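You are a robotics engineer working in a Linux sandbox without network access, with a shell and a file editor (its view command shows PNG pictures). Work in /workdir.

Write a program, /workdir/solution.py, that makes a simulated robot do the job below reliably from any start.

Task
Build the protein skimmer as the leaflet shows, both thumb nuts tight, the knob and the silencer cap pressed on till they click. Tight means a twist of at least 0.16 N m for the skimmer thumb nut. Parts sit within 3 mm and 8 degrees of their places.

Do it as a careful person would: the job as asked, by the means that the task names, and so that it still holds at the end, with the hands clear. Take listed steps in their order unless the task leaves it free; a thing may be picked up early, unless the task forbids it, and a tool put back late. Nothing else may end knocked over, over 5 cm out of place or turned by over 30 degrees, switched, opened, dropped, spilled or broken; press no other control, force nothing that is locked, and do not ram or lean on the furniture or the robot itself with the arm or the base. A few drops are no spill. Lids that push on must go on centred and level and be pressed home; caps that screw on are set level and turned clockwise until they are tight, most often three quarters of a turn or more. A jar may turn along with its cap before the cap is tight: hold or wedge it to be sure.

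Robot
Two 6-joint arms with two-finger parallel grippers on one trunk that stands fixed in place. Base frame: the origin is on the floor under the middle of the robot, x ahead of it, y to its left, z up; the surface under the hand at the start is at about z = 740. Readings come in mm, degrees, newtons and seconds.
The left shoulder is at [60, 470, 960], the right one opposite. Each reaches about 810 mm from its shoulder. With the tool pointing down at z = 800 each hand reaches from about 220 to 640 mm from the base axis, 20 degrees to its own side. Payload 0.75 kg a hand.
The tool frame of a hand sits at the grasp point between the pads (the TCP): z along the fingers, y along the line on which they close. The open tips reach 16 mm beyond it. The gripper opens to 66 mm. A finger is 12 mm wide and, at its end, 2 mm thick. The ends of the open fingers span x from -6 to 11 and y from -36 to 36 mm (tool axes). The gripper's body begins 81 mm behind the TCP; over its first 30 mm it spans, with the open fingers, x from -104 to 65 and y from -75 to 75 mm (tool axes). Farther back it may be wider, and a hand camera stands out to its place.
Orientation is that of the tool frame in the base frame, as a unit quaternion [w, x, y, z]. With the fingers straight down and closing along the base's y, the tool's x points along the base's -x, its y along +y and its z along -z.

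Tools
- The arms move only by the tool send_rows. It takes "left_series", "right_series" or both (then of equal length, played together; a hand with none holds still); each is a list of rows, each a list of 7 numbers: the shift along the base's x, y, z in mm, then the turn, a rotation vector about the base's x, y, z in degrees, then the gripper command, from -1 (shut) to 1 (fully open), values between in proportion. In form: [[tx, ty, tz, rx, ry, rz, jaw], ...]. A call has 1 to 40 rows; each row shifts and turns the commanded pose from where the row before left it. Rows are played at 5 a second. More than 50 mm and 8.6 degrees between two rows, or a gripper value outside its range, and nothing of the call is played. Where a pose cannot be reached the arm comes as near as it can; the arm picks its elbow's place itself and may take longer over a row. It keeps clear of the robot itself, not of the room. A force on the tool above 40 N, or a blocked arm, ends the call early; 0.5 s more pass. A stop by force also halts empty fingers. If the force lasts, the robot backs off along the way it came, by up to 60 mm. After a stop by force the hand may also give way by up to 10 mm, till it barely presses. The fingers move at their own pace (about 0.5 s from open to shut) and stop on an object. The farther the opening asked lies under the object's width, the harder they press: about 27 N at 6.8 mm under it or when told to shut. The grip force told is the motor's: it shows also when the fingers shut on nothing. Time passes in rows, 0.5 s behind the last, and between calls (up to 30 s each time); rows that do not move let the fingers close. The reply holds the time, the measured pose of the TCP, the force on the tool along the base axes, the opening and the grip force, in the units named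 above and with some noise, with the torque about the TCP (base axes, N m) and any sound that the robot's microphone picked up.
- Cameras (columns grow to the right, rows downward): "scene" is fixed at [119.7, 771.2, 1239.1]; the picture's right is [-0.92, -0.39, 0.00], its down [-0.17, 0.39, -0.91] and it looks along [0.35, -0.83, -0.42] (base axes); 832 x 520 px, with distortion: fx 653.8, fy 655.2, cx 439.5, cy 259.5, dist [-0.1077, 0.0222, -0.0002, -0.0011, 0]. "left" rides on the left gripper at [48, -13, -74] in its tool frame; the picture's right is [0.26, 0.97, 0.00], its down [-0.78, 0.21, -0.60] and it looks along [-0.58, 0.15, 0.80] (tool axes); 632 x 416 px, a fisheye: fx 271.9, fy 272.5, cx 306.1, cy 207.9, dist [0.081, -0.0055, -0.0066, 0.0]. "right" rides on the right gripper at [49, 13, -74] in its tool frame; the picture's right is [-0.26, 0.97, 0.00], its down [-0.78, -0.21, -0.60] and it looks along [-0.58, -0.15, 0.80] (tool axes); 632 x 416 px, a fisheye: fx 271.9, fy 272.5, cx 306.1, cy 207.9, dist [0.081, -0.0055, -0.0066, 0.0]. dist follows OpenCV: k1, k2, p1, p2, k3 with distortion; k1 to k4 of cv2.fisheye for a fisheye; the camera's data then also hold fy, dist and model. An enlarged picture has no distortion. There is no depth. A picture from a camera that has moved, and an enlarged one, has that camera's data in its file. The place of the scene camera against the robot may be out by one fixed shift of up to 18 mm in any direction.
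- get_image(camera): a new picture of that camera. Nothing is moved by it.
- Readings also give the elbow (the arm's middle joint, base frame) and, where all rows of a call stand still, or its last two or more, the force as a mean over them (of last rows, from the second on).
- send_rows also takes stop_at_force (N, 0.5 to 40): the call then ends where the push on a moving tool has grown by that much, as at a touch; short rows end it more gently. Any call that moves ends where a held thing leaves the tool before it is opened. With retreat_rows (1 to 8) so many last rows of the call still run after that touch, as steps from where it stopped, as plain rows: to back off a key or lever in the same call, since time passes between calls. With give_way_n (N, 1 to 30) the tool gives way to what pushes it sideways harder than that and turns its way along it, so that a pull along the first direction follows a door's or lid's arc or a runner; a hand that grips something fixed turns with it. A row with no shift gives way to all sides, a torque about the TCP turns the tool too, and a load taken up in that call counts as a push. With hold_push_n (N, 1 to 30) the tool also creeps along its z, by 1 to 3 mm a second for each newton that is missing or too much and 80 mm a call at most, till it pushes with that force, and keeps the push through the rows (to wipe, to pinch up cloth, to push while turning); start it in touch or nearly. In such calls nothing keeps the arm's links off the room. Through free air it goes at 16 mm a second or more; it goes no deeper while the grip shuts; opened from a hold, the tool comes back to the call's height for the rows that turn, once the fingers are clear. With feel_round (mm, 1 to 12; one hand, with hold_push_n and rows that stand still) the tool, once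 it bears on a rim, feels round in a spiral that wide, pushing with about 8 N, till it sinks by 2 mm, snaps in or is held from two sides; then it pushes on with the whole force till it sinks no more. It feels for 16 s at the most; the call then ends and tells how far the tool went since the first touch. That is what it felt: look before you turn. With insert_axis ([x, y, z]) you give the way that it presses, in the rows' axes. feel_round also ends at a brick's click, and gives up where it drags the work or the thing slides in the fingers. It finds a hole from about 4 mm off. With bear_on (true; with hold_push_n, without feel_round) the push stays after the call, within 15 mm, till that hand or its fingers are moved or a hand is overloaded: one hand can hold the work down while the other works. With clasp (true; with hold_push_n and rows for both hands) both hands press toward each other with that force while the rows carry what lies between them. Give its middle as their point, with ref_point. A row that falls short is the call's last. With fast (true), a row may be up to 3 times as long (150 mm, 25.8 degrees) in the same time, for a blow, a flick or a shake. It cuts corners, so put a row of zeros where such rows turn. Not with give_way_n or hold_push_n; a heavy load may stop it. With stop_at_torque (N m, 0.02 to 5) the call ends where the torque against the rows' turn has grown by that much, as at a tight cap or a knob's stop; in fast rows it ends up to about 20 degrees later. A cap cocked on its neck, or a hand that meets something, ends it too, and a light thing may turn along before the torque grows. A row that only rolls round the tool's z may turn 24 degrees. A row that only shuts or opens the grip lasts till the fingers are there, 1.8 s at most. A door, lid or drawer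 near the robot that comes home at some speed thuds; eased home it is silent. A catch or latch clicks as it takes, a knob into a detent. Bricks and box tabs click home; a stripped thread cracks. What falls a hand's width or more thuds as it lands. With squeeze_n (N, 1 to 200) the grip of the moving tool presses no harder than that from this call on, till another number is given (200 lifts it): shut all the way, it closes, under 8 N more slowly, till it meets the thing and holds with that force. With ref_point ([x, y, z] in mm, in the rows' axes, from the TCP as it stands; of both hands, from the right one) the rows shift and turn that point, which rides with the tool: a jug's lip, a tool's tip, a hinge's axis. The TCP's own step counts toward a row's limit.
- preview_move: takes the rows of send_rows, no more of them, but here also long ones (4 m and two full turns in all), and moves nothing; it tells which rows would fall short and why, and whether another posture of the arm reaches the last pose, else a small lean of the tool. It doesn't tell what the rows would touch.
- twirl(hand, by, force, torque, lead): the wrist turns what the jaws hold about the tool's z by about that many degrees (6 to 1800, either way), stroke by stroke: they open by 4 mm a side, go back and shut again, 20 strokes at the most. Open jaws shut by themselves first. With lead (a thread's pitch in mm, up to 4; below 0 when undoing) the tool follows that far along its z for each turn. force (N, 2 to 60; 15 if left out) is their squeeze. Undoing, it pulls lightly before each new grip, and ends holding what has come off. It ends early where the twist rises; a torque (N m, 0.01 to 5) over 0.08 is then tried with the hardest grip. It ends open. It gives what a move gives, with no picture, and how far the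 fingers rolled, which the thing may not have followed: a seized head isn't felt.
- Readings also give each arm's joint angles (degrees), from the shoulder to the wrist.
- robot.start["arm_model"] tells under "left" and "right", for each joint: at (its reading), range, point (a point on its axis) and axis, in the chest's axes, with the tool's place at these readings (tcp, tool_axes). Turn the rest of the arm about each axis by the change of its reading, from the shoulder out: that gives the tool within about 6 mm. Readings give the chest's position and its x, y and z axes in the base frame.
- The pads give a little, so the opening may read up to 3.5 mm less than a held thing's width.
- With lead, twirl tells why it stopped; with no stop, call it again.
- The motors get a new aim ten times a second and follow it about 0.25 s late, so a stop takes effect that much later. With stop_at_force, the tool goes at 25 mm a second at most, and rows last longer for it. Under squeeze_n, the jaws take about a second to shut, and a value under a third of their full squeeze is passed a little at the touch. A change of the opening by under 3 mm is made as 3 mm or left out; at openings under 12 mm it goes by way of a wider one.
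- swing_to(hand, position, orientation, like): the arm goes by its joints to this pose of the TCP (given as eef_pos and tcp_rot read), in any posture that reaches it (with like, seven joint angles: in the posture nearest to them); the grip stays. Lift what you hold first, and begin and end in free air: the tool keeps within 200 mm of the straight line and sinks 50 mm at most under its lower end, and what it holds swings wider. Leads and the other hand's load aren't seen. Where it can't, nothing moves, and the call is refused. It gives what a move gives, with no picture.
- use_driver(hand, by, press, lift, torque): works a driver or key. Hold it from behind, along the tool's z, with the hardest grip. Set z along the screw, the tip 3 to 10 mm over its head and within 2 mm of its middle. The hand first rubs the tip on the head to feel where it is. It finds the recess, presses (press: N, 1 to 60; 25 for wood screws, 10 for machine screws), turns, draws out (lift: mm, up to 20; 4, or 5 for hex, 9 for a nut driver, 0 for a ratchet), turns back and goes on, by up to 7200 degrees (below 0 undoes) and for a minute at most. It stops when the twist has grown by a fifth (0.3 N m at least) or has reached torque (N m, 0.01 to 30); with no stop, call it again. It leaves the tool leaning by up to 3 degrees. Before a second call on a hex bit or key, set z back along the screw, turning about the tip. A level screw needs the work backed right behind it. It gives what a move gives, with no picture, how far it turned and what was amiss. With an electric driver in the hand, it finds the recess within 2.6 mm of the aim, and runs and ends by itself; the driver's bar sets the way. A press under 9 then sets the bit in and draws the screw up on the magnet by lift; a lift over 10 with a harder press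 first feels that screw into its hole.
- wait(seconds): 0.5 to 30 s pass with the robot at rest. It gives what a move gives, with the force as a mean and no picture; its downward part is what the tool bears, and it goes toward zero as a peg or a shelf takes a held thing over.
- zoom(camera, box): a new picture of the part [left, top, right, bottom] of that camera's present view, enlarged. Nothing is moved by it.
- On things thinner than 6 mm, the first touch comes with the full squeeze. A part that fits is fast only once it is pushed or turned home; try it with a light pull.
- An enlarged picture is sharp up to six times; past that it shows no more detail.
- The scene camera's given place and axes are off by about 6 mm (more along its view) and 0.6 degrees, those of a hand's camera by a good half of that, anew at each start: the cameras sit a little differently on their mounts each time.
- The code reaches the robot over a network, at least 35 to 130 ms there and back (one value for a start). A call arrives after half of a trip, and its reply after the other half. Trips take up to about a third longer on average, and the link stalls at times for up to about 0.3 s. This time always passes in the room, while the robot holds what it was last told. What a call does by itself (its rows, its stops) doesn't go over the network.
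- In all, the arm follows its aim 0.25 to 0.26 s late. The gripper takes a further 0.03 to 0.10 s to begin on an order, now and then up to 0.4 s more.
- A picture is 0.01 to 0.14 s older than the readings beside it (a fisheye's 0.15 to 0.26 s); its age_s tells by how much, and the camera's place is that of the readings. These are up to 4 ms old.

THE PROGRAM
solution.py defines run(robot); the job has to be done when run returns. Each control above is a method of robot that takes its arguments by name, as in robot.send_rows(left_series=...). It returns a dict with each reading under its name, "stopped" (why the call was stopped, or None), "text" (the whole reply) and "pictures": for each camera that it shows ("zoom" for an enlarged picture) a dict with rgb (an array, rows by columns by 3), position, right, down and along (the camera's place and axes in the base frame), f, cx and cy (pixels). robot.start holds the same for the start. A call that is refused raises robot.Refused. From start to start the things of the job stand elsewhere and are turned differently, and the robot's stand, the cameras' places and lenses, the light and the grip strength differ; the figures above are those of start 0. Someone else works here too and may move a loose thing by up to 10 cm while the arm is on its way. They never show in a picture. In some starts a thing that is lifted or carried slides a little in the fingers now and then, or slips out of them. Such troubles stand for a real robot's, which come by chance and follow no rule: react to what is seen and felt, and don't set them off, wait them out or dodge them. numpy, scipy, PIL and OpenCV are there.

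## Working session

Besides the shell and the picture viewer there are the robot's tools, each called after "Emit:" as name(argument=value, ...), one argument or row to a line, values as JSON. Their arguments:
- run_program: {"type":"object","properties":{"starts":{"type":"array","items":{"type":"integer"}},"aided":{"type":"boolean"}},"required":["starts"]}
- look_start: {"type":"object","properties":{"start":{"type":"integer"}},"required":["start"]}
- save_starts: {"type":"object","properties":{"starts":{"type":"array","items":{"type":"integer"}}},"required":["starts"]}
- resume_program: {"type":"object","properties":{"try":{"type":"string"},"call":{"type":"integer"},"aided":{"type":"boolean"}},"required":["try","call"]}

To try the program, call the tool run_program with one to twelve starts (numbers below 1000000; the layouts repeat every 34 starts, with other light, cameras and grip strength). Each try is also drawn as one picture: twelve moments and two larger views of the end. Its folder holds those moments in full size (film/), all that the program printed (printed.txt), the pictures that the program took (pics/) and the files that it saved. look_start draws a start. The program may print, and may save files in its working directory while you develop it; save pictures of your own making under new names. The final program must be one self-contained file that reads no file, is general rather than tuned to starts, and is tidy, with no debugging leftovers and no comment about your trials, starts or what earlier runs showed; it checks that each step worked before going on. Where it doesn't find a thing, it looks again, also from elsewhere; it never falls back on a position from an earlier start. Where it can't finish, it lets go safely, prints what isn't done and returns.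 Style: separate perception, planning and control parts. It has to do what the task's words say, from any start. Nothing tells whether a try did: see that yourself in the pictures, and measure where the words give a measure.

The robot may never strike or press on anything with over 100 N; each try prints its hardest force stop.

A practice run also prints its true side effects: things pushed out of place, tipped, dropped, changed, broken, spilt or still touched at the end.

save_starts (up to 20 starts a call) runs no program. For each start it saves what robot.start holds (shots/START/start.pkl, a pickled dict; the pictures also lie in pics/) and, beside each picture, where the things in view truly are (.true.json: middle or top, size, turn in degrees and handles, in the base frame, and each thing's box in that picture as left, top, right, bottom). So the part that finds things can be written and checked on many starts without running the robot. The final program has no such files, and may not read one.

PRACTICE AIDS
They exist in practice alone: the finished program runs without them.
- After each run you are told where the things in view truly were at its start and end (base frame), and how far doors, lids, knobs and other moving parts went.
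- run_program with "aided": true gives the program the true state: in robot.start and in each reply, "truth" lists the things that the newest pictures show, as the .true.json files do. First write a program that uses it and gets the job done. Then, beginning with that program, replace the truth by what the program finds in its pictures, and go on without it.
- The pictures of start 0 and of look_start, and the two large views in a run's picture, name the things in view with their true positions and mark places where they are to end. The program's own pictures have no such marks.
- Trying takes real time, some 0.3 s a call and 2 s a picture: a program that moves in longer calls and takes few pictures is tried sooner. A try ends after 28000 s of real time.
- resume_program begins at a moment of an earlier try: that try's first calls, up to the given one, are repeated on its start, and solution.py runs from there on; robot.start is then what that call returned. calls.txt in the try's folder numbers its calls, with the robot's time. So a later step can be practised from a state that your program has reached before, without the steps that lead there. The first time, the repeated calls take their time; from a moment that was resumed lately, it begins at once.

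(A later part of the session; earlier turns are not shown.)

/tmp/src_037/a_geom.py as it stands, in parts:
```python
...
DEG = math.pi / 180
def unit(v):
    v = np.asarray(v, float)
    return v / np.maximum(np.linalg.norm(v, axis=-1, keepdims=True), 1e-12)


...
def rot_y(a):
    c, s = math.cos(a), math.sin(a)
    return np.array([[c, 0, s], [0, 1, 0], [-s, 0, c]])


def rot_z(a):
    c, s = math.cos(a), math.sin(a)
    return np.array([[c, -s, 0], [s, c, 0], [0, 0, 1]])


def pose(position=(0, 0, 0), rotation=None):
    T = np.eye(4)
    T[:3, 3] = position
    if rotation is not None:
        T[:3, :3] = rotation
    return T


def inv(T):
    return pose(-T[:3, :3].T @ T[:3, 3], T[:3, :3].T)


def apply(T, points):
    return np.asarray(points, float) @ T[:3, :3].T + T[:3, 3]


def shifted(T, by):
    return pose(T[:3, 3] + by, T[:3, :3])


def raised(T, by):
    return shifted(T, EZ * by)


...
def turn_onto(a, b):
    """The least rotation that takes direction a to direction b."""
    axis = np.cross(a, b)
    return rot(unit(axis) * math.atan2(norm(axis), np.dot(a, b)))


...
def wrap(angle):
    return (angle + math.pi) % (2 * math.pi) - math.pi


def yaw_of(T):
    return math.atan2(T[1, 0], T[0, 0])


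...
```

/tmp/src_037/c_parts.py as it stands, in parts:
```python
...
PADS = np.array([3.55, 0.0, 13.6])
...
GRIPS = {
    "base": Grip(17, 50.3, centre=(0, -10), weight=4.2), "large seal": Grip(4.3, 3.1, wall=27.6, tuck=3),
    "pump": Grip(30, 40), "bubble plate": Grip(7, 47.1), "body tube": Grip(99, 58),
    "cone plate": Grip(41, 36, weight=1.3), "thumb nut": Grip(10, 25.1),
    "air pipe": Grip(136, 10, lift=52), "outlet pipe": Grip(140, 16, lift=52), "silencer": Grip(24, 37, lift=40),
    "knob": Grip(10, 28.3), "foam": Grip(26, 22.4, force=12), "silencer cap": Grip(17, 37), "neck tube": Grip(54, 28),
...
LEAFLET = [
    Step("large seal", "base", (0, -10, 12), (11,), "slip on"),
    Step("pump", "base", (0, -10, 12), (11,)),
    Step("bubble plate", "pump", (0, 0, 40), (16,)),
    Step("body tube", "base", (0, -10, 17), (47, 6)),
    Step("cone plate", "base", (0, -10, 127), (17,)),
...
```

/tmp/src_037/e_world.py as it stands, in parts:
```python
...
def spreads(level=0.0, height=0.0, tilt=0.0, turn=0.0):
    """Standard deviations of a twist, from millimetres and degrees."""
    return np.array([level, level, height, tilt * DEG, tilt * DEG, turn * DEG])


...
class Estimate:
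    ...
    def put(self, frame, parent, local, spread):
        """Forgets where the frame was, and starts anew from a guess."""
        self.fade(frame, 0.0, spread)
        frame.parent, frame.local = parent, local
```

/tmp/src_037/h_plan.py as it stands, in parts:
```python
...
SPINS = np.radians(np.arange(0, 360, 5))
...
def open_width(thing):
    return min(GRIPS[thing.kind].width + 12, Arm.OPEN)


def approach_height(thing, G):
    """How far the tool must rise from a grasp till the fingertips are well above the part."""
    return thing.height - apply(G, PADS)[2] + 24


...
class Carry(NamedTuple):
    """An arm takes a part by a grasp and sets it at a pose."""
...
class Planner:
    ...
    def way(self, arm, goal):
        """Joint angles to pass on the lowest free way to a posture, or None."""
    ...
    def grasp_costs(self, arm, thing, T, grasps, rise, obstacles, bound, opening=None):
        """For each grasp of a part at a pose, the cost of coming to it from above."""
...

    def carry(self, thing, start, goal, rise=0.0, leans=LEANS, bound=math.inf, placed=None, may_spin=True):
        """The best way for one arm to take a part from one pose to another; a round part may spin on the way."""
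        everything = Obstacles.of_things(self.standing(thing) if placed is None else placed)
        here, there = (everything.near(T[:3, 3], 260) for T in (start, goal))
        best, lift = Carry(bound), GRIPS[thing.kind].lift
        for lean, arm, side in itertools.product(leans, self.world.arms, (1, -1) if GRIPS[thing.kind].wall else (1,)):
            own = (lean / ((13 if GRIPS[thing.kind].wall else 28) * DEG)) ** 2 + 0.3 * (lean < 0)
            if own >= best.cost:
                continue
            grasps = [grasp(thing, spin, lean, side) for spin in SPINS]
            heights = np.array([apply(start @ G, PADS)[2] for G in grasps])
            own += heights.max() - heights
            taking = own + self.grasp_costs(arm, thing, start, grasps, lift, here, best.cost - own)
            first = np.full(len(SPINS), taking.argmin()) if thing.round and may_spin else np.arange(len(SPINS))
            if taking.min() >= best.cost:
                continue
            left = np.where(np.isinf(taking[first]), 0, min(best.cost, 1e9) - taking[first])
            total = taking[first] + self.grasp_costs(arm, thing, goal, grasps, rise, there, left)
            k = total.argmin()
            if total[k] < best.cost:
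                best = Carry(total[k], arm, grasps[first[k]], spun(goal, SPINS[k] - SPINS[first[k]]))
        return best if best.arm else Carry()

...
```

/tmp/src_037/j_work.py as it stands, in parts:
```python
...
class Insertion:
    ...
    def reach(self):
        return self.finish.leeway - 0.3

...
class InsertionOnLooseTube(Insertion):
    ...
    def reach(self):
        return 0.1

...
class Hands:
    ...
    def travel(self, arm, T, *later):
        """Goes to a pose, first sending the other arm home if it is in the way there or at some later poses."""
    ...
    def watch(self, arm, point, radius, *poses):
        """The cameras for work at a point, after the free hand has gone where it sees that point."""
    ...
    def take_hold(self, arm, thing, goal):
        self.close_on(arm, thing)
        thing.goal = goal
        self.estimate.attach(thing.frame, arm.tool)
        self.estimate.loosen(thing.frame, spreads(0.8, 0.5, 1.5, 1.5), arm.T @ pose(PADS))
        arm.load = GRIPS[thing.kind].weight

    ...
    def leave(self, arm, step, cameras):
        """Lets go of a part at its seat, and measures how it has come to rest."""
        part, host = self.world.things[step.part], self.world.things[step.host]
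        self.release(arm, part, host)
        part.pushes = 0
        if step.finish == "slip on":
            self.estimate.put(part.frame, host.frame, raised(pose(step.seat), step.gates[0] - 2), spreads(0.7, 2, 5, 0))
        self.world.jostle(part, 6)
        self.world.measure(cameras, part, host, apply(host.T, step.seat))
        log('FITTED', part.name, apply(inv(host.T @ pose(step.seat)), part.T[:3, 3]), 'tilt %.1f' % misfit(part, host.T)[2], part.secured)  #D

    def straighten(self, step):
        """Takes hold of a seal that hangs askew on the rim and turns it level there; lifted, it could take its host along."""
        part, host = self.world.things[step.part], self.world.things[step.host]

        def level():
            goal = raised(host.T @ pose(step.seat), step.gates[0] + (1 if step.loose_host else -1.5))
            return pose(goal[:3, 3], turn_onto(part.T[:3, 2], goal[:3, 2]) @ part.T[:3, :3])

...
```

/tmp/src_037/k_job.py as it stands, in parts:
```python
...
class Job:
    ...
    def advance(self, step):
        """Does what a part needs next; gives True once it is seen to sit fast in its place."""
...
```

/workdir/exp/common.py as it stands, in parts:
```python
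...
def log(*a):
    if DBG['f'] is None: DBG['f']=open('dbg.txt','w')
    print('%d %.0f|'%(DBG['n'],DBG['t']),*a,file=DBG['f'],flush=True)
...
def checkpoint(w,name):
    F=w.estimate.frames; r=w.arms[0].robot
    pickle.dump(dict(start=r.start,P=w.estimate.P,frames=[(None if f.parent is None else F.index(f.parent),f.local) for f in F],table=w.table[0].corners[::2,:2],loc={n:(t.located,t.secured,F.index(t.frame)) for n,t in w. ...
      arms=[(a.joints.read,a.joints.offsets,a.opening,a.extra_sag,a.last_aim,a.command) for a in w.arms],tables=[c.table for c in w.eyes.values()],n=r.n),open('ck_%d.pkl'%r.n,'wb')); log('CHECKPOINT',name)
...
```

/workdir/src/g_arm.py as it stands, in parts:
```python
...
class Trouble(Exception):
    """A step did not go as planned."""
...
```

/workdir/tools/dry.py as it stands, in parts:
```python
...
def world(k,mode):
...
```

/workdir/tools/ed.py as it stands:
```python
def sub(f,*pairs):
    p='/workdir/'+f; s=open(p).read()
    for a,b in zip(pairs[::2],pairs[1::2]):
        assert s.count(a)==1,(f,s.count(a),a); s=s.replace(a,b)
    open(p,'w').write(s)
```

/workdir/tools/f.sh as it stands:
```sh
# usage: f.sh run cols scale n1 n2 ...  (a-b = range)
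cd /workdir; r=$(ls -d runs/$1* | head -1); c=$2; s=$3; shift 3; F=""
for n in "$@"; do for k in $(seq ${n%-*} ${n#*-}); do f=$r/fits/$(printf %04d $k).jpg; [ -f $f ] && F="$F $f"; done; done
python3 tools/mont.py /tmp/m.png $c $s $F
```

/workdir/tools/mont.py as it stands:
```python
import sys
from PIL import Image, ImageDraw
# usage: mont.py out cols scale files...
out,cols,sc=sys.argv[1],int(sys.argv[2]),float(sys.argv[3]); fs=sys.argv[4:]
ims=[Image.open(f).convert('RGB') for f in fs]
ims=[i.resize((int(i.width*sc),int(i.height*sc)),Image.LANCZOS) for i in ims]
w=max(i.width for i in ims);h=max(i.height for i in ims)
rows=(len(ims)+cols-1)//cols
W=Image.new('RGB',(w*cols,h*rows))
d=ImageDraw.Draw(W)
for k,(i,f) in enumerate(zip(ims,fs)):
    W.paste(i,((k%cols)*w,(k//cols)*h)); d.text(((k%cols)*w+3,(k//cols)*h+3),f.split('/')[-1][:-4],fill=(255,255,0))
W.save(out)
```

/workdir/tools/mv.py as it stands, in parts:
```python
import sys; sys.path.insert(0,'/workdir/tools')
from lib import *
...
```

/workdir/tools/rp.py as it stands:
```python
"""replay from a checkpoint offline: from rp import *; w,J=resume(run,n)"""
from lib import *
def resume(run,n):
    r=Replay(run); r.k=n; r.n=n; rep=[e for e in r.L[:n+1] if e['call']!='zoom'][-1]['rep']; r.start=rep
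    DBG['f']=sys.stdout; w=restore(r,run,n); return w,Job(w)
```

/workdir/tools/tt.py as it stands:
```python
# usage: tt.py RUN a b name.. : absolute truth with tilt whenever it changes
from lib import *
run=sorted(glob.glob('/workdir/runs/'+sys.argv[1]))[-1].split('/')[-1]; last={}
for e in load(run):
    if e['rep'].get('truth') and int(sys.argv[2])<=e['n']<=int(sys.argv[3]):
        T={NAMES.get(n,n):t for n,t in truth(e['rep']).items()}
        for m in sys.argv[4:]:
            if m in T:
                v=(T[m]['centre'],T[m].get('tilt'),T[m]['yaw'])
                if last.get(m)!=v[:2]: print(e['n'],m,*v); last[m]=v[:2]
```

```bash
cd /workdir; grep -h "^[0-9]* [0-9]*| place" runs/03[5-8]*/dbg.txt | sed 's/.*| place//; s/from.*//' | sort | uniq -c; cat > /tmp/b.py <<'E'
import sys; sys.path.insert(0,'/workdir/tools')
from rp import *
w,J=resume('038_start102',131)
step=LEAFLET[0]
part,host=w.things[step.part],w.things[step.host]
for t in w.things.values():
    if t not in (part,host): t.located=False
for x,y,yaw in [(320,-60,-90),(320,0,90),(290,0,90),(365,0,-120),(335,-60,180),(335,0,-60)]:
  w.estimate.put(host.frame,None,pose([x,y,740],rot_z(yaw*DEG)),spreads(1))
  for tilt,off in ((8,1.5),(14.5,4)):
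    out=[[],[],[]]
    for a in np.radians(np.arange(0,360,30)):
        seat=host.T@pose(step.seat)
        T=seat@pose([0,0,0],rot_z(a))@pose([off,0,7.3],rot_y(tilt*DEG))
        goal = raised(seat, step.gates[0] -1.5); goal=pose(goal[:3, 3], turn_onto(T[:3, 2], goal[:3, 2]) @ T[:3, :3])
        c=J.planner.carry(part,T,goal,may_spin=False); out[0].append(c.cost)
        c=J.planner.carry(part,T,goal); out[1].append(c.cost); out[2].append(wrap(yaw_of(c.goal)-yaw_of(goal))/DEG if c.arm else 999)
    print(x,y,yaw,tilt); print(np.array(out).round(1))
E
python3 /tmp/b.py 2>&1 | tail -50
```

```text
      1  [290.   0.] 90 
      4  [320.   0.] -90 
     10  [320.   0.] 90 
      2  [320. -60.] -90 
      8  [335.   0.] -90 
      1  [335.  20.] -90 
      3  [335. -20.] -90 
      4  [335. -40.] -90 
      1  [335. -60.] -90 
      4  [335. -80.] -90 
      1  [350.  20.] -120 
      2  [350. -60.] 180 
      2  [365.   0.] -120 
      4  [365.   0.] -60 
      1  [365. -60.] 180 
320 -60 -90 8
[[  8.2  11.3  14.9   inf   6.1   6.    5.6   4.    3.5  18.4   3.8   5.1]
 [  5.1   3.7   4.2   6.8   4.2   3.8   5.1   3.5   3.1   4.    3.6   3.7]
 [ 60.   55.   30.  -15.  -30.  -55.  -60.   10.  -10.  -10.   10.  -85. ]]
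320 -60 -90 14.5
[[  10.3   11.5   14.9    5.8    7.9    9.6    8.9   12.6    3.7    inf    4.2   15.2]
 [   8.6    7.9    2.4    4.9    2.7    7.1    8.4    9.2    3.7    6.2    4.     9.1]
 [-105.   155.    40.    25.   -40.    25.     5.   -90.     0.   -30.   135.    90. ]]
320 0 90 8
[[  5.6   4.    3.5   inf   3.5   4.    5.6   5.4  16.5  18.5  16.5   5.3]
 [  5.1   3.5   3.1   4.    3.1   3.5   5.1   3.7   4.2   6.8   4.2   3.7]
 [-60.   10.  -10.  -10.   10.  -10.   60.   55.   30.   15.  -30.  -55. ]]
320 0 90 14.5
[[   9.8   11.1    3.7    inf    3.7   11.2    9.8   13.2   20.6    5.8   20.6   13.2]
 [   8.6    7.5    3.7    6.2    3.7    7.5    8.6    8.     2.4    4.9    2.4    8. ]
 [ 105.   -25.     0.   -30.     0.    25.  -105.   155.    40.   -25.   -40.  -155. ]]
290 0 90 8
[[  5.6   4.    3.5   inf   3.5   4.    5.6   5.3  13.4   inf   inf   5.3]
 [  5.1   3.5   3.1   4.    3.1   3.5   5.1   3.7   4.2   6.8   4.2   3.7]
 [-60.   10.  -10.  -10.   10.  -10.   60.   55.   30.  -25.  -30.  -55. ]]
290 0 90 14.5
[[  13.    18.1    3.7    inf    3.7   18.1   13.    11.7    inf    inf    inf   11.6]
 [   8.6    9.1    3.7    6.2    3.7    9.1    8.6    7.8    2.4    4.9    2.4    7.8]
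 [ 105.    90.  -135.   -30.   135.   -90.  -105.   -30.    40.   -25.   -40.    25. ]]
365 0 -120 8
[[   5.7    4.7    4.3   18.3    4.7   11.     5.7    4.     3.5   18.5    3.5    4. ]
 [   5.1    3.7    3.7    4.4    3.6    3.7    5.1    3.5    3.1    4.     3.1    3.5]
 [  60.    55.   175.  -165.  -165.   -55.   -60.    10.   -10.    15.    15.    -5. ]]
365 0 -120 14.5
[[  10.    11.4    4.6    5.8    4.9   14.8   18.9   13.3    3.8    7.7    3.7   11.3]
 [   8.6    7.6    2.4    4.9    2.4    7.6    8.6    7.5    2.8    5.3    3.     7.4]
 [-105.   -25.    40.    25.   -40.    25.    70.   155.  -140.  -140.   140.    25. ]]
335 -60 180 8
[[   5.7    4.1    3.5   19.9    4.5    4.8    5.8    4.3    3.6   21.5   15.8   11.5]
 [   5.1    3.5    3.2    4.1    4.1    4.2    5.1    3.6    3.2    4.1    3.5    3.7]
 [  85.     5.   -15.   -15.    10.   -10.  -120.  -175.   165.   165.  -170.    90. ]]
335 -60 180 14.5
[[  10.7   16.1    3.8    6.    15.8   10.1    9.5   10.1    3.9    6.    16.9    9.6]
 [   8.6    9.4    2.4    4.9    3.9    7.5    8.7    7.3    2.4    5.     2.7    7.3]
 [  75.   -25.    40.    25.   -30.  -155.    70.   -25.  -140.  -140.   140.    25. ]]
335 0 -60 8
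[[   5.6   10.9    4.7    inf    4.2    4.6    5.6    4.     3.5   18.3    3.5    4. ]
 [   5.1    3.7    3.6    4.5    3.6    3.7    5.1    3.5    3.1    4.     3.1    3.5]
 [  60.    55.   165.   165.  -175.   -55.   -60.     5.   -15.   -15.    10.   -10. ]]
335 0 -60 14.5
[[   9.5   11.2    5.     5.8    4.6   11.3   10.    11.3    3.7    6.8    3.7   11.4]
 [   8.6    7.2    2.4    4.9    2.4    7.6    8.6    7.5    3.1    5.3    2.8    7.4]
 [ -70.   -25.    40.   -40.   -40.    25.   105.   -25.  -140.   140.   140.  -155. ]]
```

```bash
cd /workdir; python3 - <<'E'
import sys; sys.path.insert(0,'tools')
from ed import sub
sub('src/h_plan.py','''placed=None, may_spin=True):
        """The best way for one arm to take a part from one pose to another; a round part may spin on the way."""
''','''placed=None, easy_spin=math.inf):
        """The best way for one arm to take a part from one pose to another; a round part may spin on the way."""
''','''        best, lift = Carry(bound), GRIPS[thing.kind].lift
''','''        best, lift = Carry(bound), GRIPS[thing.kind].lift
        spinning = (wrap(SPINS[:, None] - SPINS) / easy_spin) ** 2 if thing.round else np.where(np.eye(len(SPINS)), 0, math.inf)
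''','''            first = np.full(len(SPINS), taking.argmin()) if thing.round and may_spin else np.arange(len(SPINS))
            if taking.min() >= best.cost:
                continue
            left = np.where(np.isinf(taking[first]), 0, min(best.cost, 1e9) - taking[first])
            total = taking[first] + self.grasp_costs(arm, thing, goal, grasps, rise, there, left)
''','''            if taking.min() >= best.cost:
                continue
            first, taking = (taking + spinning).argmin(1), (taking + spinning).min(1)
            total = taking + self.grasp_costs(arm, thing, goal, grasps, rise, there, min(best.cost, 1e9) - taking)
''')
sub('src/j_work.py','may_spin=False','easy_spin=15 * DEG')
E
grep -n "def wrap" -A3 src/a_geom.py; grep -n may_spin src/*.py tools/*.py; cat exp/r.py; sed -i 's/c=J.planner.carry(part,T,goal,may_spin=False); out\[0\].append(c.cost)/c=J.planner.carry(part,T,goal); out[0].append(c.cost)/; s/c=J.planner.carry(part,T,goal); out\[1\]/c=J.planner.carry(part,T,goal,easy_spin=15*DEG); out[1]/' /tmp/b.py; python3 /tmp/b.py | head -24
```

```text
99:def wrap(angle):
100-    return (angle + math.pi) % (2 * math.pi) - math.pi
101-
102-
def main(r):
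    w=restore(r,RUN,CALL); J=Job(w)
    try:
        if FIRST<0: J.make_room()
        J.build(LEAFLET[max(FIRST,0):LAST]); log('ALL DONE')
    except Trouble as t: log('GAVE UP',t)
320 -60 -90 8
[[  5.1   3.7   4.2   6.8   4.2   3.8   5.1   3.5   3.1   4.    3.6   3.7]
 [  8.2   9.8   5.4   7.8   5.4   5.4   5.6   3.6   3.3   4.4   3.7   4.7]
 [  0.  -15.   10.  -15.  -10.   -5.    0.    5.   -5.  -10.    5.   -5. ]]
320 -60 -90 14.5
[[  8.6   7.9   2.4   4.9   2.7   7.1   8.4   9.2   3.7   6.2   4.    9.1]
 [  9.9   9.4   6.8   5.5   6.9   8.4   8.5  12.6   3.7   7.9   4.2  13.5]
 [-10.  -15.   25.    5.  -25.   15.    5.    0.    0.  -10.    0.  -10. ]]
320 0 90 8
[[  5.1   3.5   3.1   4.    3.1   3.5   5.1   3.7   4.2   6.8   4.2   3.7]
 [  5.6   3.6   3.3   4.4   3.3   3.6   5.6   5.    5.4   7.8   5.4   5. ]
 [  0.    5.   -5.  -10.    5.   -5.    0.    5.   10.   15.  -10.   -5. ]]
320 0 90 14.5
[[  8.6   7.5   3.7   6.2   3.7   7.5   8.6   8.    2.4   4.9   2.4   8. ]
 [  9.4   8.9   3.7   7.8   3.7   8.9   9.4   9.8   6.8   5.5   6.8   9.8]
 [-10.  -15.    0.   10.    0.   15.   10.  -10.   25.    5.  -25.   10. ]]
290 0 90 8
[[  5.1   3.5   3.1   4.    3.1   3.5   5.1   3.7   4.2   6.8   4.2   3.7]
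 [  5.6   3.6   3.3   4.4   3.3   3.6   5.6   4.9   5.4   8.7   5.4   4.9]
 [  0.    5.   -5.  -10.    5.   -5.    0.    5.   10.  -20.  -10.   -5. ]]
290 0 90 14.5
[[  8.6   9.1   3.7   6.2   3.7   9.1   8.6   7.8   2.4   4.9   2.4   7.8]
 [ 10.   14.1   3.7   7.8   3.7  14.   10.1   9.3   6.9   7.    6.8   9.2]
 [ 10.    5.    0.   10.    0.   -5.  -10.  -15.   25.  -20.  -25.   15. ]]
```

```bash
cd /workdir; python3 - <<'E'
import sys; sys.path.insert(0,'tools')
from ed import sub
sub('src/j_work.py','''        part, host = self.world.things[step.part], self.world.things[step.host]

        def level():
            goal = raised(host.T @ pose(step.seat), step.gates[0] + (1 if step.loose_host else -1.5))
            return pose(goal[:3, 3], turn_onto(part.T[:3, 2], goal[:3, 2]) @ part.T[:3, :3])

        _, arm, G, _ = self.planner.carry(part, part.T, level(), easy_spin=15 * DEG)
        if arm is None:
            raise Trouble(f"no hand can straighten the {part.name}")
        log('straighten', part.name, arm.side)  #D
        self.travel(arm, part.T @ raised(G, approach_height(part, G)), part.T @ G, level() @ G)
        cameras = self.watch(arm, part.T[:3, 3], part.radius, part.T @ G, level() @ G, raised(level() @ G, 25))
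        self.reach(arm, part, G, open_width(part))
        self.take_hold(arm, part, level())
        pulled = shifted(level(), 1.5 * unit((apply(arm.T, PADS) - part.T[:3, 3]) * [1, 1, 0]))
''','''        part, host = self.world.things[step.part], self.world.things[step.host]
        rim = raised(host.T @ pose(step.seat), step.gates[0] + (1 if step.loose_host else -1.5))
        level = pose(rim[:3, 3], turn_onto(part.T[:3, 2], rim[:3, 2]) @ part.T[:3, :3])
        _, arm, G, level = self.planner.carry(part, part.T, level, easy_spin=15 * DEG)
        if arm is None:
            raise Trouble(f"no hand can straighten the {part.name}")
        log('straighten', part.name, arm.side)  #D
        on_host = inv(host.T) @ level
        self.travel(arm, part.T @ raised(G, approach_height(part, G)), part.T @ G, level @ G)
        cameras = self.watch(arm, part.T[:3, 3], part.radius, part.T @ G, level @ G, raised(level @ G, 25))
        self.reach(arm, part, G, open_width(part))
        self.take_hold(arm, part, host.T @ on_host)
        pulled = shifted(part.goal, 1.5 * unit((apply(arm.T, PADS) - part.T[:3, 3]) * [1, 1, 0]))
''')
E
cat > /tmp/a.py <<'E'
import sys; sys.path.insert(0,'/workdir/tools')
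from rp import *
w,J=resume('038_start102',131)
J.advance(LEAFLET[0])
r=w.arms[0].robot; r.n=r.k; os.chdir('/workdir/runs/038_start102'); checkpoint(w,'x')
E
python3 /tmp/a.py | tail -2; ls runs/038_start102/ck*; sh tools/rs.sh 038_start102 161 0 1
for r in 106 114 118; do echo == $r; grep -n -B6 -A6 "TEXT.*stopped" runs/038_start$r/dbg.txt | grep -v "torque\|   fit" | grep -B5 -A5 "limit\|left the tool" | cut -c1-220; done
```

```text
131 0| FITTED large seal [-0.39 -3.78  7.25] tilt 14.5 False
131 0| CHECKPOINT x
runs/038_start102/ck_131.pkl
runs/038_start102/ck_161.pkl
runs/038_start102/ck_94.pkl
== 106
92-134 185| pick base left lean 39 cost 3.2
94-140 193|   anchored [ 1.3  -1.26  2.44 -0.51 -0.54  0.1 ]
95-143 198|   at [ 0.49 -0.19  0.71 -0.11 -0.12  0.07]
96-144 200|   width 49.9
97:146 203|    TEXT send_rows stopped in row 5 (left hand): the force on the tool passed its limit at 40 N (the readings are from after the stop); the commanded pose is now the measured one
98-147 204| TROUBLE stopped in row 5 (left hand): the force on the tool passed its limit at 40 N (the readings are from after the stop); the commanded pose is now the measured one
100-159 225| CHECKPOINT 0 large seal
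101-159 225| pick large seal left lean 0 cost 2.0
103-165 236|   at [-0.56  0.21 -0.02  0.06  0.   -0.03]
--
385-534 742|   nut [-65.2   -9.52 136.4 ] [321.8   -1.52] 88.4 [0.08 0.14 0.1  0.09 0.12 0.1  0.1 ]
== 114
--
871-1090 1525| CHECKPOINT 14 small seal
872-1090 1525| pick small seal left lean 0 cost 3.9
874-1098 1536|   at [-0.06 -0.06 -0.06  0.01  0.14  0.03]
875-1099 1536|   width 4.2
877:1104 1544|    TEXT send_rows stopped in row 3 (left hand): the held thing left the tool; the commanded pose is now the measured one
878-1105 1545| TROUBLE stopped in row 3 (left hand): the held thing left the tool; the commanded pose is now the measured one
880-1115 1557|   guess small seal 0.00/0.45 [318.  268.5 740. ] 0
881-1115 1557|   guess small seal 0.81/0.45 [316.25 269.76 747.07] 0
882-1115 1557|   guess small seal 0.81/0.45 [314.19 271.22 753.81] 0
883-1115 1557|   guess small seal 0.00/0.20 [288. 261. 740.] 0
--
--
1049-1295 1773|   sink 5.0 [-0.22  0.08  0.5 ] [-3.4 -7.2  4.4]
1050-1296 1774|   sink 10.0 [-0.3   0.03  0.32] [ -4.6 -10.2   6.5]
1051-1297 1775|   sink 15.0 [-1.82 -1.66  0.62] [ 7.  11.4 15.1]
1052-1298 1778|   sink 20.0 [0.02 0.19 0.11] [ -5.8 -11.5  15.2]
1053-1299 1779|   sink 25.0 [-2.74 -2.01  0.61] [ 7.3 10.1 23.2]
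1054:1300 1782|    TEXT send_rows stopped in row 14 (right hand): the force on the tool passed its limit at 40 N (the readings are from after the stop); the commanded pose is now the measured one
1055-1301 1783|   in push: stopped in row 14 (right hand): the force on the tool passed its limit at 40 N (the readings are from after the stop); the commanded pose is now the measured one
== 118
134-210 286|   sink 0.0 [ 0.05 -0.23  9.59] [-0.5 -0.5  8.2]
135-211 287|   sink 5.0 [-0.02 -0.19  9.47] [-1.2  1.2 10.4]
136-212 288|   sink 10.0 [ 0.07 -0.29  9.38] [ 0.6  0.  17.3]
137-213 289|   sink 15.0 [ 0.08 -0.29  9.32] [-0.3  0.9 19.8]
138:214 290|    TEXT send_rows stopped in row 3 (left hand): the force on the tool passed its limit at 40 N (the readings are from after the stop); the commanded pose is now the measured one
139-215 291|   in push: stopped in row 3 (left hand): the force on the tool passed its limit at 40 N (the readings are from after the stop); the commanded pose is now the measured one
144-221 295| PUSHED large seal [-0.79 -0.36  0.14] tilt 0.1 True to 0.5
--
354-486 691|   nut [-66.09  -9.9  136.11] [337.41  -1.22] -90.8 [0.1  0.16 0.08 0.14 0.17 0.13 0.12]
355-491 704|   width 23.7
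--
--
1004-1213 1677|   sink 5.0 [-0.26 -1.32  2.35] [-1.5 -2.1  1.3]
1005-1214 1678|   sink 10.0 [0.35 0.24 2.36] [-1.  -1.  14.3]
1006-1215 1679|   sink 15.0 [ 0.41 -0.17  2.05] [-3.7 -4.3 17.9]
1007-1216 1680|   sink 20.0 [ 0.33 -0.36  2.06] [ 1.8  6.  26.6]
1008-1217 1681|   sink 25.0 [ 0.44 -0.32  2.04] [ -7.4 -10.4  20.4]
1009:1218 1683|    TEXT send_rows stopped in row 3 (right hand): the force on the tool passed its limit at 40 N (the readings are from after the stop); the commanded pose is now the measured one
1010-1219 1684|   in push: stopped in row 3 (right hand): the force on the tool passed its limit at 40 N (the readings are from after the stop); the commanded pose is now the measured one
```

Emit:
resume_program(
  try="038_start102",
  call=161,
  aided=true,
)

```text
start 102: the program ran to its end; ended at 394 s after 158 calls; force stops 0; side effects: none; picture: runs/039_start102/film.png
truly, at the start (base frame, mm): skimmer base middle [492.0, -105.0, 812.0], turned -7.0 degrees; large seal middle [345.0, 172.0, 759.0], turned -68.0 degrees; skimmer pump middle [518.0, 64.0, 768.0], turned -173.0 degrees; bubble plate middle [331.0, -136.0, 746.0], turned -123.0 degrees; body tube middle [400.0, 340.0, 795.0], turned 173.0 degrees; cone plate middle [554.0, 265.0, 765.0], turned -27.0 degrees; outlet pipe middle [648.0, -250.0, 823.0], turned -93.0 degrees; air pipe middle [646.0, -300.0, 820.0], turned -93.0 degrees; air silencer middle [535.0, -296.0, 758.0], turned -121.0 degrees; silencer foam middle [534.0, -372.0, 756.0], turned -167.0 degrees; neck tube middle [427.0, -430.0, 772.0], turned -23.0 degrees; small seal middle [376.0, 98.0, 759.0], turned -68.0 degrees; collection cup middle [356.0, -437.0, 770.0], turned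 93.0 degrees; cup lid middle [434.0, -343.0, 753.0], turned 103.0 degrees; skimmer thumb nut middle [451.0, 13.0, 748.0], turned -155.0 degrees; skimmer thumb nut middle [295.0, -250.0, 748.0], turned -5.0 degrees
truly, at the end (base frame, mm): skimmer base middle [322.0, -62.0, 812.0], turned -90.0 degrees; large seal middle [312.0, -62.0, 755.0], turned -105.0 degrees; skimmer pump middle [518.0, 64.0, 768.0], turned -173.0 degrees; bubble plate middle [449.0, -239.0, 746.0], turned -143.0 degrees; body tube middle [400.0, 340.0, 795.0], turned 173.0 degrees; cone plate middle [554.0, 265.0, 765.0], turned -27.0 degrees; outlet pipe middle [648.0, -250.0, 823.0], turned -93.0 degrees; air pipe middle [646.0, -300.0, 820.0], turned -93.0 degrees; air silencer middle [535.0, -296.0, 758.0], turned -121.0 degrees; silencer foam middle [534.0, -372.0, 756.0], turned -167.0 degrees; neck tube middle [427.0, -430.0, 772.0], turned -23.0 degrees; small seal middle [376.0, 98.0, 759.0], turned -68.0 degrees; collection cup middle [356.0, -437.0, 770.0], turned 93.0 degrees; cup lid middle [434.0, -343.0, 753.0], turned 103.0 degrees; skimmer thumb nut middle [451.0, 13.0, 748.0], turned -155.0 degrees; skimmer thumb nut middle [295.0, -250.0, 748.0], turned -5.0 degrees
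```

```bash
cd /workdir; grep -v "   fit\|guess" runs/039_start102/dbg.txt | cut -c1-160 | grep -v "  sink"; echo; grep -v "   fit\|guess" runs/038_start118/dbg.txt | tail -42 | cut -c1-420
```

```text
161 0| CHECKPOINT 0 large seal
161 0| straighten large seal right
169 240|   at [-0.41  0.08  0.37  0.02  0.19 -0.22]
170 241|   width 2.4
171 243|   levelled [-1.37 -1.88 10.4 ] [-8.3 -8.7  4.3]
178 248| FITTED large seal [-1.68 -1.83  9.47] tilt 3.8 False
178 248| straighten large seal right
186 266|   at [ 0.53  0.56 -0.35  0.08  0.11 -0.08]
187 267|   width 2.4
188 269|   levelled [-1.14 -2.14 11.3 ] [-7.2 -8.2  4.5]
195 274| FITTED large seal [-1.85 -1.44  9.49] tilt 3.3 False
195 274| straighten large seal right
205 285|   at [-0.41 -0.66  0.14  0.33 -0.16  0.03]
206 286|   width 2.4
207 288|   levelled [-1.35 -1.96 10.5 ] [-1.3  2.8  0.9]
214 292| FITTED large seal [-1.74 -1.46  9.51] tilt 3.0 False
214 292| straighten large seal right
224 302|   at [-0.38  0.54  0.27  0.2   0.1  -0.04]
225 303|   width 2.4
226 306|   levelled [-1.52 -1.48 10.64] [ 5.6  9.8 -3.2]
233 310| FITTED large seal [-1.67 -1.48  9.51] tilt 2.9 False
233 310| straighten large seal right
240 318|   at [-0.06 -0.22 -0.39  0.02  0.05  0.31]
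241 319|   width 2.1
242 321|   levelled [-1.77 -1.54 10.78] [ 4.2 10.9 -3.2]
249 326| FITTED large seal [-1.45 -1.22  9.48] tilt 2.5 False
249 326| push large seal right lean 0
272 346| PUSHED large seal [-1.06 -0.6   9.19] tilt 1.5 False to 9.6
272 346| push large seal right lean 0
295 366| PUSHED large seal [-0.73 -0.23  8.98] tilt 1.0 False to 9.1
295 366| push large seal right lean 0
319 394| PUSHED large seal [ 0.23 -0.08  0.06] tilt 0.1 True to 0.3
319 394| CHECKPOINT end
319 394| ALL DONE

1133 1589|   sink 0.0 [-0.23 -1.15 19.86] [ 5.8 11.2  2.1]
1134 1590|   sink 0.0 [-0.32  0.52  6.98] [1.2 1.6 2. ]
1135 1592|   sink 0.0 [-0.43  0.28  0.88] [ 6.8 14.1  2. ]
1136 1593|   sink 0.0 [-0.46  0.18  0.8 ] [3.  8.4 4.9]
1137 1594|   sink 5.0 [-0.32  0.37  0.8 ] [-5.4 -7.6  3.8]
1143 1599| FITTED collection cup [0.62 0.15 0.65] tilt 0.1 True
1143 1599| CHECKPOINT 16 cup lid
1143 1599| pick cup lid right lean 7 cost 0.4
1152 1611|   at [-0.57 -0.26 -0.79 -0.04  0.03  0.02]
1153 1612|   width 16.5
1161 1621|   measured [ 0.41 -0.23 20.38] tilt 0.2 F [ -6.2 -13.6  -5.5]
1163 1625|   aligned [0. 0.] [-0.79 -0.4   7.51]
1164 1626|   landed [-1.24 -0.48  4.1 ] [ 7.3 14.3  3.7]
1167 1627|   measured [-1.1  -0.68  3.9 ] tilt 0.3 F [ 7.2 12.5  2.7]
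1168 1630|   sink 0.0 [-1.29 -0.18  3.65] [ 7.5 14.   5. ]
1169 1631|   sink 5.0 [-0.73  0.37  3.33] [-6.6 -9.8  2.2]
1170 1632|   sink 10.0 [-1.11 -0.09  3.17] [ 3.9  9.8 11.8]
1171 1633|   sink 15.0 [-0.54 -0.13  3.05] [-2.3 -2.6 15.2]
1177 1638| FITTED cup lid [-1.05  0.05  3.35] tilt 0.7 False
1177 1638| push cup lid right lean 7
1189 1651|   sink 0.0 [ 0.33 -0.31  3.55] [ 9.2 15.6  5.3]
1190 1652|   sink 5.0 [-0.45 -1.3   3.83] [3.3 6.2 3.3]
1191 1653|   sink 10.0 [0.18 0.28 3.53] [ -6. -10.   8.]
1192 1654|   sink 15.0 [-0.25 -1.53  3.67] [ 3.9  6.6 13.2]
1193 1656|   sink 20.0 [ 0.19 -0.08  2.96] [-4.1 -9.4 16.5]
1194 1657|   sink 25.0 [-1.02 -2.    3.31] [ 5.4  9.7 23.3]
1195 1658|   sink 30.0 [ 0.55 -0.86  2.01] [ -6.7 -12.   22.6]
1200 1662| PUSHED cup lid [-1.05 -0.64  1.9 ] tilt 3.9 True to 2.2
1200 1662| push cup lid right lean 7
1211 1674|   sink 0.0 [ 0.15 -0.36  2.5 ] [ 8.7 14.8  5.3]
1212 1676|   sink 0.0 [0.62 0.44 2.54] [ -6.7 -10.1  -2.2]
1213 1677|   sink 5.0 [-0.26 -1.32  2.35] [-1.5 -2.1  1.3]
1214 1678|   sink 10.0 [0.35 0.24 2.36] [-1.  -1.  14.3]
1215 1679|   sink 15.0 [ 0.41 -0.17  2.05] [-3.7 -4.3 17.9]
1216 1680|   sink 20.0 [ 0.33 -0.36  2.06] [ 1.8  6.  26.6]
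1217 1681|   sink 25.0 [ 0.44 -0.32  2.04] [ -7.4 -10.4  20.4]
1218 1683|    TEXT send_rows stopped in row 3 (right hand): the force on the tool passed its limit at 40 N (the readings are from after the stop); the commanded pose is now the measured one
1219 1684|   in push: stopped in row 3 (right hand): the force on the tool passed its limit at 40 N (the readings are from after the stop); the commanded pose is now the measured one
1224 1687| PUSHED cup lid [-0.91 -0.54  1.77] tilt 3.7 True to 3.5
1224 1687| CHECKPOINT end
1234 1706| INSPECT large seal 0.9/0.1/0 pump 0.4/0.3/1 bubble plate 0.3/0.7/1 body tube 1.3/-0.1/1 cone plate 0.8/0.5/0 first nut 0.1/0.5/1 second nut 0.2/0.5/0 air pipe 0.2/0.8/0 outlet pipe 0.1/0.1/0 silencer 0.2/-0.5/0 knob 0.1/0.4/2 foam 1.0/0.2/1 silencer cap 0.1/0.1/0 neck tube 0.9/0.4/0 small seal 1.2/-0.1/1 collection cup 0.5/0.6/0 cup lid 1.0/1.9/4
1240 1716| ALL DONE The skimmer is built.
```

```bash
cd /workdir; grep -h "PUSHED cup lid\|FITTED cup lid" runs/03[578]*/dbg.txt /dev/null -H | sed 's/runs.//; s/.dbg.txt:[0-9]* [0-9]*|//' | cut -c1-120; python3 tools/tt.py 038_start118 1200 1240 "cup lid" "collection cup" | tail -12
```

```text
035_start12 FITTED cup lid [-0.27 -0.07  1.08] tilt 0.3 False
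035_start12 PUSHED cup lid [ 0.06 -0.13 -0.4 ] tilt 0.3 True to 0.7
035_start36 FITTED cup lid [ 0.19 -0.98  2.7 ] tilt 0.9 False
035_start36 PUSHED cup lid [ 1.02 -0.34  2.26] tilt 2.1 True to 2.6
035_start36 PUSHED cup lid [ 1.   -0.4   2.18] tilt 2.3 True to 2.6
035_start36 PUSHED cup lid [ 0.98 -0.39  2.2 ] tilt 2.5 True to 3.6
035_start36 PUSHED cup lid [ 0.91 -0.39  2.14] tilt 2.7 True to 4.4
035_start38 FITTED cup lid [-0.13 -0.18 -0.51] tilt 0.1 False
035_start38 PUSHED cup lid [-0.21 -0.03 -0.49] tilt 0.2 True to -0.5
035_start48 FITTED cup lid [ 0.05 -0.11 -0.34] tilt 0.2 False
035_start48 PUSHED cup lid [-0.18 -0.12 -0.48] tilt 0.1 True to -0.2
035_start51 FITTED cup lid [-0.06  0.01 -0.38] tilt 0.1 False
035_start51 PUSHED cup lid [ 0.07  0.15 -0.46] tilt 0.2 True to -0.3
037_start38 FITTED cup lid [-0.26 -0.2   0.09] tilt 0.1 False
037_start38 PUSHED cup lid [ 0.15 -0.23 -0.1 ] tilt 0.3 True to -0.2
037_start48 FITTED cup lid [0.   0.09 0.19] tilt 0.3 False
037_start48 PUSHED cup lid [-0.18 -0.07 -0.01] tilt 0.3 True to 0.2
037_start69 FITTED cup lid [-0.33  0.17  0.02] tilt 0.2 False
037_start69 PUSHED cup lid [-0.32 -0.06 -0.12] tilt 0.3 True to -0.1
037_start70 FITTED cup lid [-0.38 -0.06 -0.1 ] tilt 0.0 False
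037_start70 PUSHED cup lid [-0.3  -0.38 -0.04] tilt 0.2 True to 0.7
037_start73 FITTED cup lid [-0.01  0.17  0.08] tilt 0.1 False
037_start73 PUSHED cup lid [-0.07  0.05 -0.06] tilt 0.2 True to 0.3
037_start76 FITTED cup lid [-0.25 -0.64 -0.03] tilt 0.4 False
037_start76 PUSHED cup lid [-0.04 -0.6  -0.12] tilt 0.1 True to 0.5
037_start77 FITTED cup lid [0.06 0.19 1.26] tilt 0.1 False
037_start77 PUSHED cup lid [-0.23  0.2  -0.24] tilt 0.5 True to 0.1
037_start78 FITTED cup lid [-0.72  0.08  3.26] tilt 0.7 False
037_start78 PUSHED cup lid [ 0.02  0.34 -0.09] tilt 0.2 False to 3.9
037_start78 PUSHED cup lid [ 0.05  0.31 -0.08] tilt 0.3 True to 0.8
037_start85 FITTED cup lid [-0.01 -0.09 -0.06] tilt 0.3 False
037_start85 PUSHED cup lid [0.11 0.07 0.02] tilt 0.3 True to 0.2
037_start86 FITTED cup lid [-0.28 -0.43  0.23] tilt 0.1 False
037_start86 PUSHED cup lid [ 0.31 -0.61  0.1 ] tilt 0.1 True to 0.2
037_start87 FITTED cup lid [-0.64 -0.61  0.79] tilt 1.3 False
037_start87 PUSHED cup lid [-0.45 -0.24 -0.18] tilt 0.4 True to -0.0
038_start104 FITTED cup lid [-0.85  0.5   3.34] tilt 0.5 False
038_start104 PUSHED cup lid [-0.44 -0.44 -0.14] tilt 0.2 True to 0.7
038_start105 FITTED cup lid [-0.28 -0.36  0.1 ] tilt 0.1 False
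038_start105 PUSHED cup lid [ 0.15 -0.13 -0.17] tilt 0.6 True to -0.4
038_start106 FITTED cup lid [-0.23 -0.36  0.57] tilt 1.1 False
038_start106 PUSHED cup lid [-0.   -0.28 -0.13] tilt 0.3 True to -0.2
038_start108 FITTED cup lid [ 0.01 -0.06  2.03] tilt 0.6 False
038_start108 PUSHED cup lid [-0.11 -0.11 -0.12] tilt 0.4 True to 0.5
038_start109 FITTED cup lid [0.16 0.33 0.42] tilt 0.6 False
038_start109 PUSHED cup lid [-0.26  0.14  0.01] tilt 0.2 True to 0.4
038_start113 FITTED cup lid [-0.62 -0.03  0.08] tilt 0.1 False
038_start113 PUSHED cup lid [-0.39 -0.32 -0.09] tilt 0.2 True to 0.0
038_start114 FITTED cup lid [-0.49 -0.29  0.18] tilt 0.1 False
038_start114 PUSHED cup lid [-0.03 -0.46  0.21] tilt 0.1 False to 3.7
038_start114 PUSHED cup lid [-0.14 -0.27  0.33] tilt 0.2 True to 1.2
038_start115 FITTED cup lid [-0.48 -0.51  0.58] tilt 0.6 False
038_start115 PUSHED cup lid [-0.02 -0.31 -0.08] tilt 0.0 True to 0.0
038_start116 FITTED cup lid [-0.08  0.41 -0.02] tilt 0.2 False
038_start116 PUSHED cup lid [-0.34 -0.22 -0.13] tilt 0.4 True to 0.4
038_start117 FITTED cup lid [-0.15 -0.24 -0.09] tilt 0.5 False
038_start117 PUSHED cup lid [0.22 0.03 0.04] tilt 0.4 True to 0.4
038_start118 FITTED cup lid [-1.05  0.05  3.35] tilt 0.7 False
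038_start118 PUSHED cup lid [-1.05 -0.64  1.9 ] tilt 3.9 True to 2.2
038_start118 PUSHED cup lid [-0.91 -0.54  1.77] tilt 3.7 True to 3.5
1200 cup lid [318.0, -3.0, 991.0] 4 -46.0
1200 collection cup [318.0, -3.0, 952.0] 0 38.0
1213 cup lid [317.0, -4.0, 991.0] 3 -47.0
1213 collection cup [318.0, -4.0, 952.0] 1 37.0
1214 cup lid [318.0, -3.0, 991.0] 4 -46.0
1214 collection cup [318.0, -3.0, 952.0] 0 38.0
```

```bash
cd /workdir; for r in runs/03[578]*; do awk '/CHECKPOINT 16/{f=1} f&&/FITTED/{print "  ->",$6,$7,$8,$9; exit} f&&/measured/{n++; if(n>1){sub(/.*measured/,""); sub(/tilt.*/,""); printf "%s %s", substr(FILENAME,6,12), $0}} f&&/sink/{s=$0; sub(/.*sink /,"",s); split(s,a,"]"); n2=split(a[1],b," "); printf " %s:%s", b[1], b[n2]}' $r/dbg.txt; done
```

```text
035_start12/  [ 0.14 -0.09  3.21]  0.0:3. 5.0:3.02 10.0:2.68 15.0:0.89  -> [-0.27 -0.07 1.08] tilt
035_start36/  [ 0.9  -0.38  3.01]  0.0:3. 5.0:2.69 10.0:2.79 15.0:3.02  -> [ 0.19 -0.98 2.7
035_start38/  [-0.36 -0.84  3.01]  0.0:3.23 5.0:2.94 10.0:1.49 10.0:-0.58  -> [-0.13 -0.18 -0.51] tilt
035_start48/  [-0.53  0.17  2.82]  0.0:2.82 5.0:2.4 10.0:-0.19  -> [ 0.05 -0.11 -0.34]
035_start51/  [0.13 0.47 3.23]  0.0:3.25 5.0:3.07 10.0:2.44 15.0:-0.36  -> [-0.06 0.01 -0.38] tilt
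037_start38/  [ 0.52 -0.23  3.67]  0.0:3.7 5.0:3.19 10.0:0.09  -> [-0.26 -0.2 0.09] tilt
037_start48/  [-1.39  0.36  3.74]  0.0:3.44 5.0:1.84 5.0:0.24  -> [0. 0.09 0.19] tilt
037_start69/  [-0.45  0.06  3.65]  0.0:3.74 5.0:3.41 10.0:2.72 15.0:-0.27  -> [-0.33 0.17 0.02] tilt
037_start70/  [ 0.49 -0.47  3.58]  0.0:3.65 5.0:3.35 10.0:3.04 15.0:-3.23  -> [-0.38 -0.06 -0.1 ]
037_start73/  [-0.49 -0.49  3.62]  0.0:3.57 5.0:3.23 10.0:-0.06  -> [-0.01 0.17 0.08] tilt
037_start76/  [-0.71 -0.26  3.58]  0.0:3.58 5.0:3.51 10.0:3.36 15.0:-0.53  -> [-0.25 -0.64 -0.03] tilt
037_start77/  [0.07 0.08 3.63]  0.0:3.54 5.0:2.55 10.0:1.26  -> [0.06 0.19 1.26] tilt
037_start78/  [0.27 0.74 3.76]  0.0:3.79 5.0:3.72 10.0:3.72 15.0:2.92  -> [-0.72 0.08 3.26] tilt
037_start85/  [ 0.27 -0.48  3.59]  0.0:3.49 5.0:3.24 10.0:3.11 15.0:-0.09  -> [-0.01 -0.09 -0.06] tilt
037_start86/  [ 0.64 -0.55  3.68]  0.0:3.67 5.0:3.58 10.0:3.49 15.0:0.19  -> [-0.28 -0.43 0.23] tilt
037_start87/  [-0.28  0.8   3.67]  0.0:3.64 5.0:3.5 10.0:3.48 15.0:0.65  -> [-0.64 -0.61 0.79] tilt
038_start104  [-1.05 -0.17  3.65]  0.0:3.67 5.0:3.42 10.0:3.26 15.0:3.35  -> [-0.85 0.5 3.34] tilt
038_start105  [0.65 0.26 3.53]  0.0:3.18 5.0:2.22 10.0:0.05  -> [-0.28 -0.36 0.1 ]
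038_start106  [-0.45 -1.37  3.66]  0.0:3.72 5.0:3.56 10.0:0.64  -> [-0.23 -0.36 0.57] tilt
038_start108  [-0.31 -0.3   3.76]  0.0:3.57 5.0:3.43 10.0:3.56 15.0:0.66  -> [ 0.01 -0.06 2.03]
038_start109  [-0.4  -0.61  3.85]  0.0:3.67 5.0:2.9 10.0:0.82  -> [0.16 0.33 0.42] tilt
038_start113  [-0.64 -0.11  3.77]  0.0:3.84 5.0:2.62 5.0:2.62 10.0:0.29  -> [-0.62 -0.03 0.08] tilt
038_start114  [ 0.42 -0.29  3.5 ]  0.0:3.5 5.0:3.19 10.0:3.08 15.0:0.02  -> [-0.49 -0.29 0.18] tilt
038_start115  [ 0.44 -0.53  3.74]  0.0:3.65 5.0:3.67 10.0:3.04 15.0:0.85  -> [-0.48 -0.51 0.58] tilt
038_start116  [-0.81  0.38  3.53]  0.0:3.47 5.0:3.26 10.0:3.19 15.0:-0.41  -> [-0.08 0.41 -0.02] tilt
038_start117  [ 0.06 -0.62  3.62]  0.0:3.85 5.0:3.53 10.0:2.43 10.0:2.54 15.0:-0.45  -> [-0.15 -0.24 -0.09] tilt
038_start118  [-1.1  -0.68  3.9 ]  0.0:3.65 5.0:3.33 10.0:3.17 15.0:3.05  -> [-1.05 0.05 3.35] tilt
```

```bash
cd /workdir; cat > /tmp/a.py <<'E'
import sys; sys.path.insert(0,'/workdir/tools')
from rp import *
w,J=resume('038_start102',161)
step=LEAFLET[0]
part,host=w.things[step.part],w.things[step.host]
rim = raised(host.T @ pose(step.seat), step.gates[0] -1.5)
level = pose(rim[:3, 3], turn_onto(part.T[:3, 2], rim[:3, 2]) @ part.T[:3, :3])
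c=J.planner.carry(part, part.T, level, easy_spin=15 * DEG)
print(c.cost, apply(inv(host.T@pose(step.seat))@part.T@c.grasp,PADS), apply(inv(host.T@pose(step.seat))@c.goal@c.grasp,PADS),(inv(host.T)@part.T)[:3,2])
E
python3 /tmp/a.py; sh tools/f.sh 039_start102 3 0.5 165 177 178 194 195 249
```

```text
7.829012643061868 [-16.55  17.17  16.2 ] [-13.8  23.9  13.8] [-0.05 -0.25  0.97]
```

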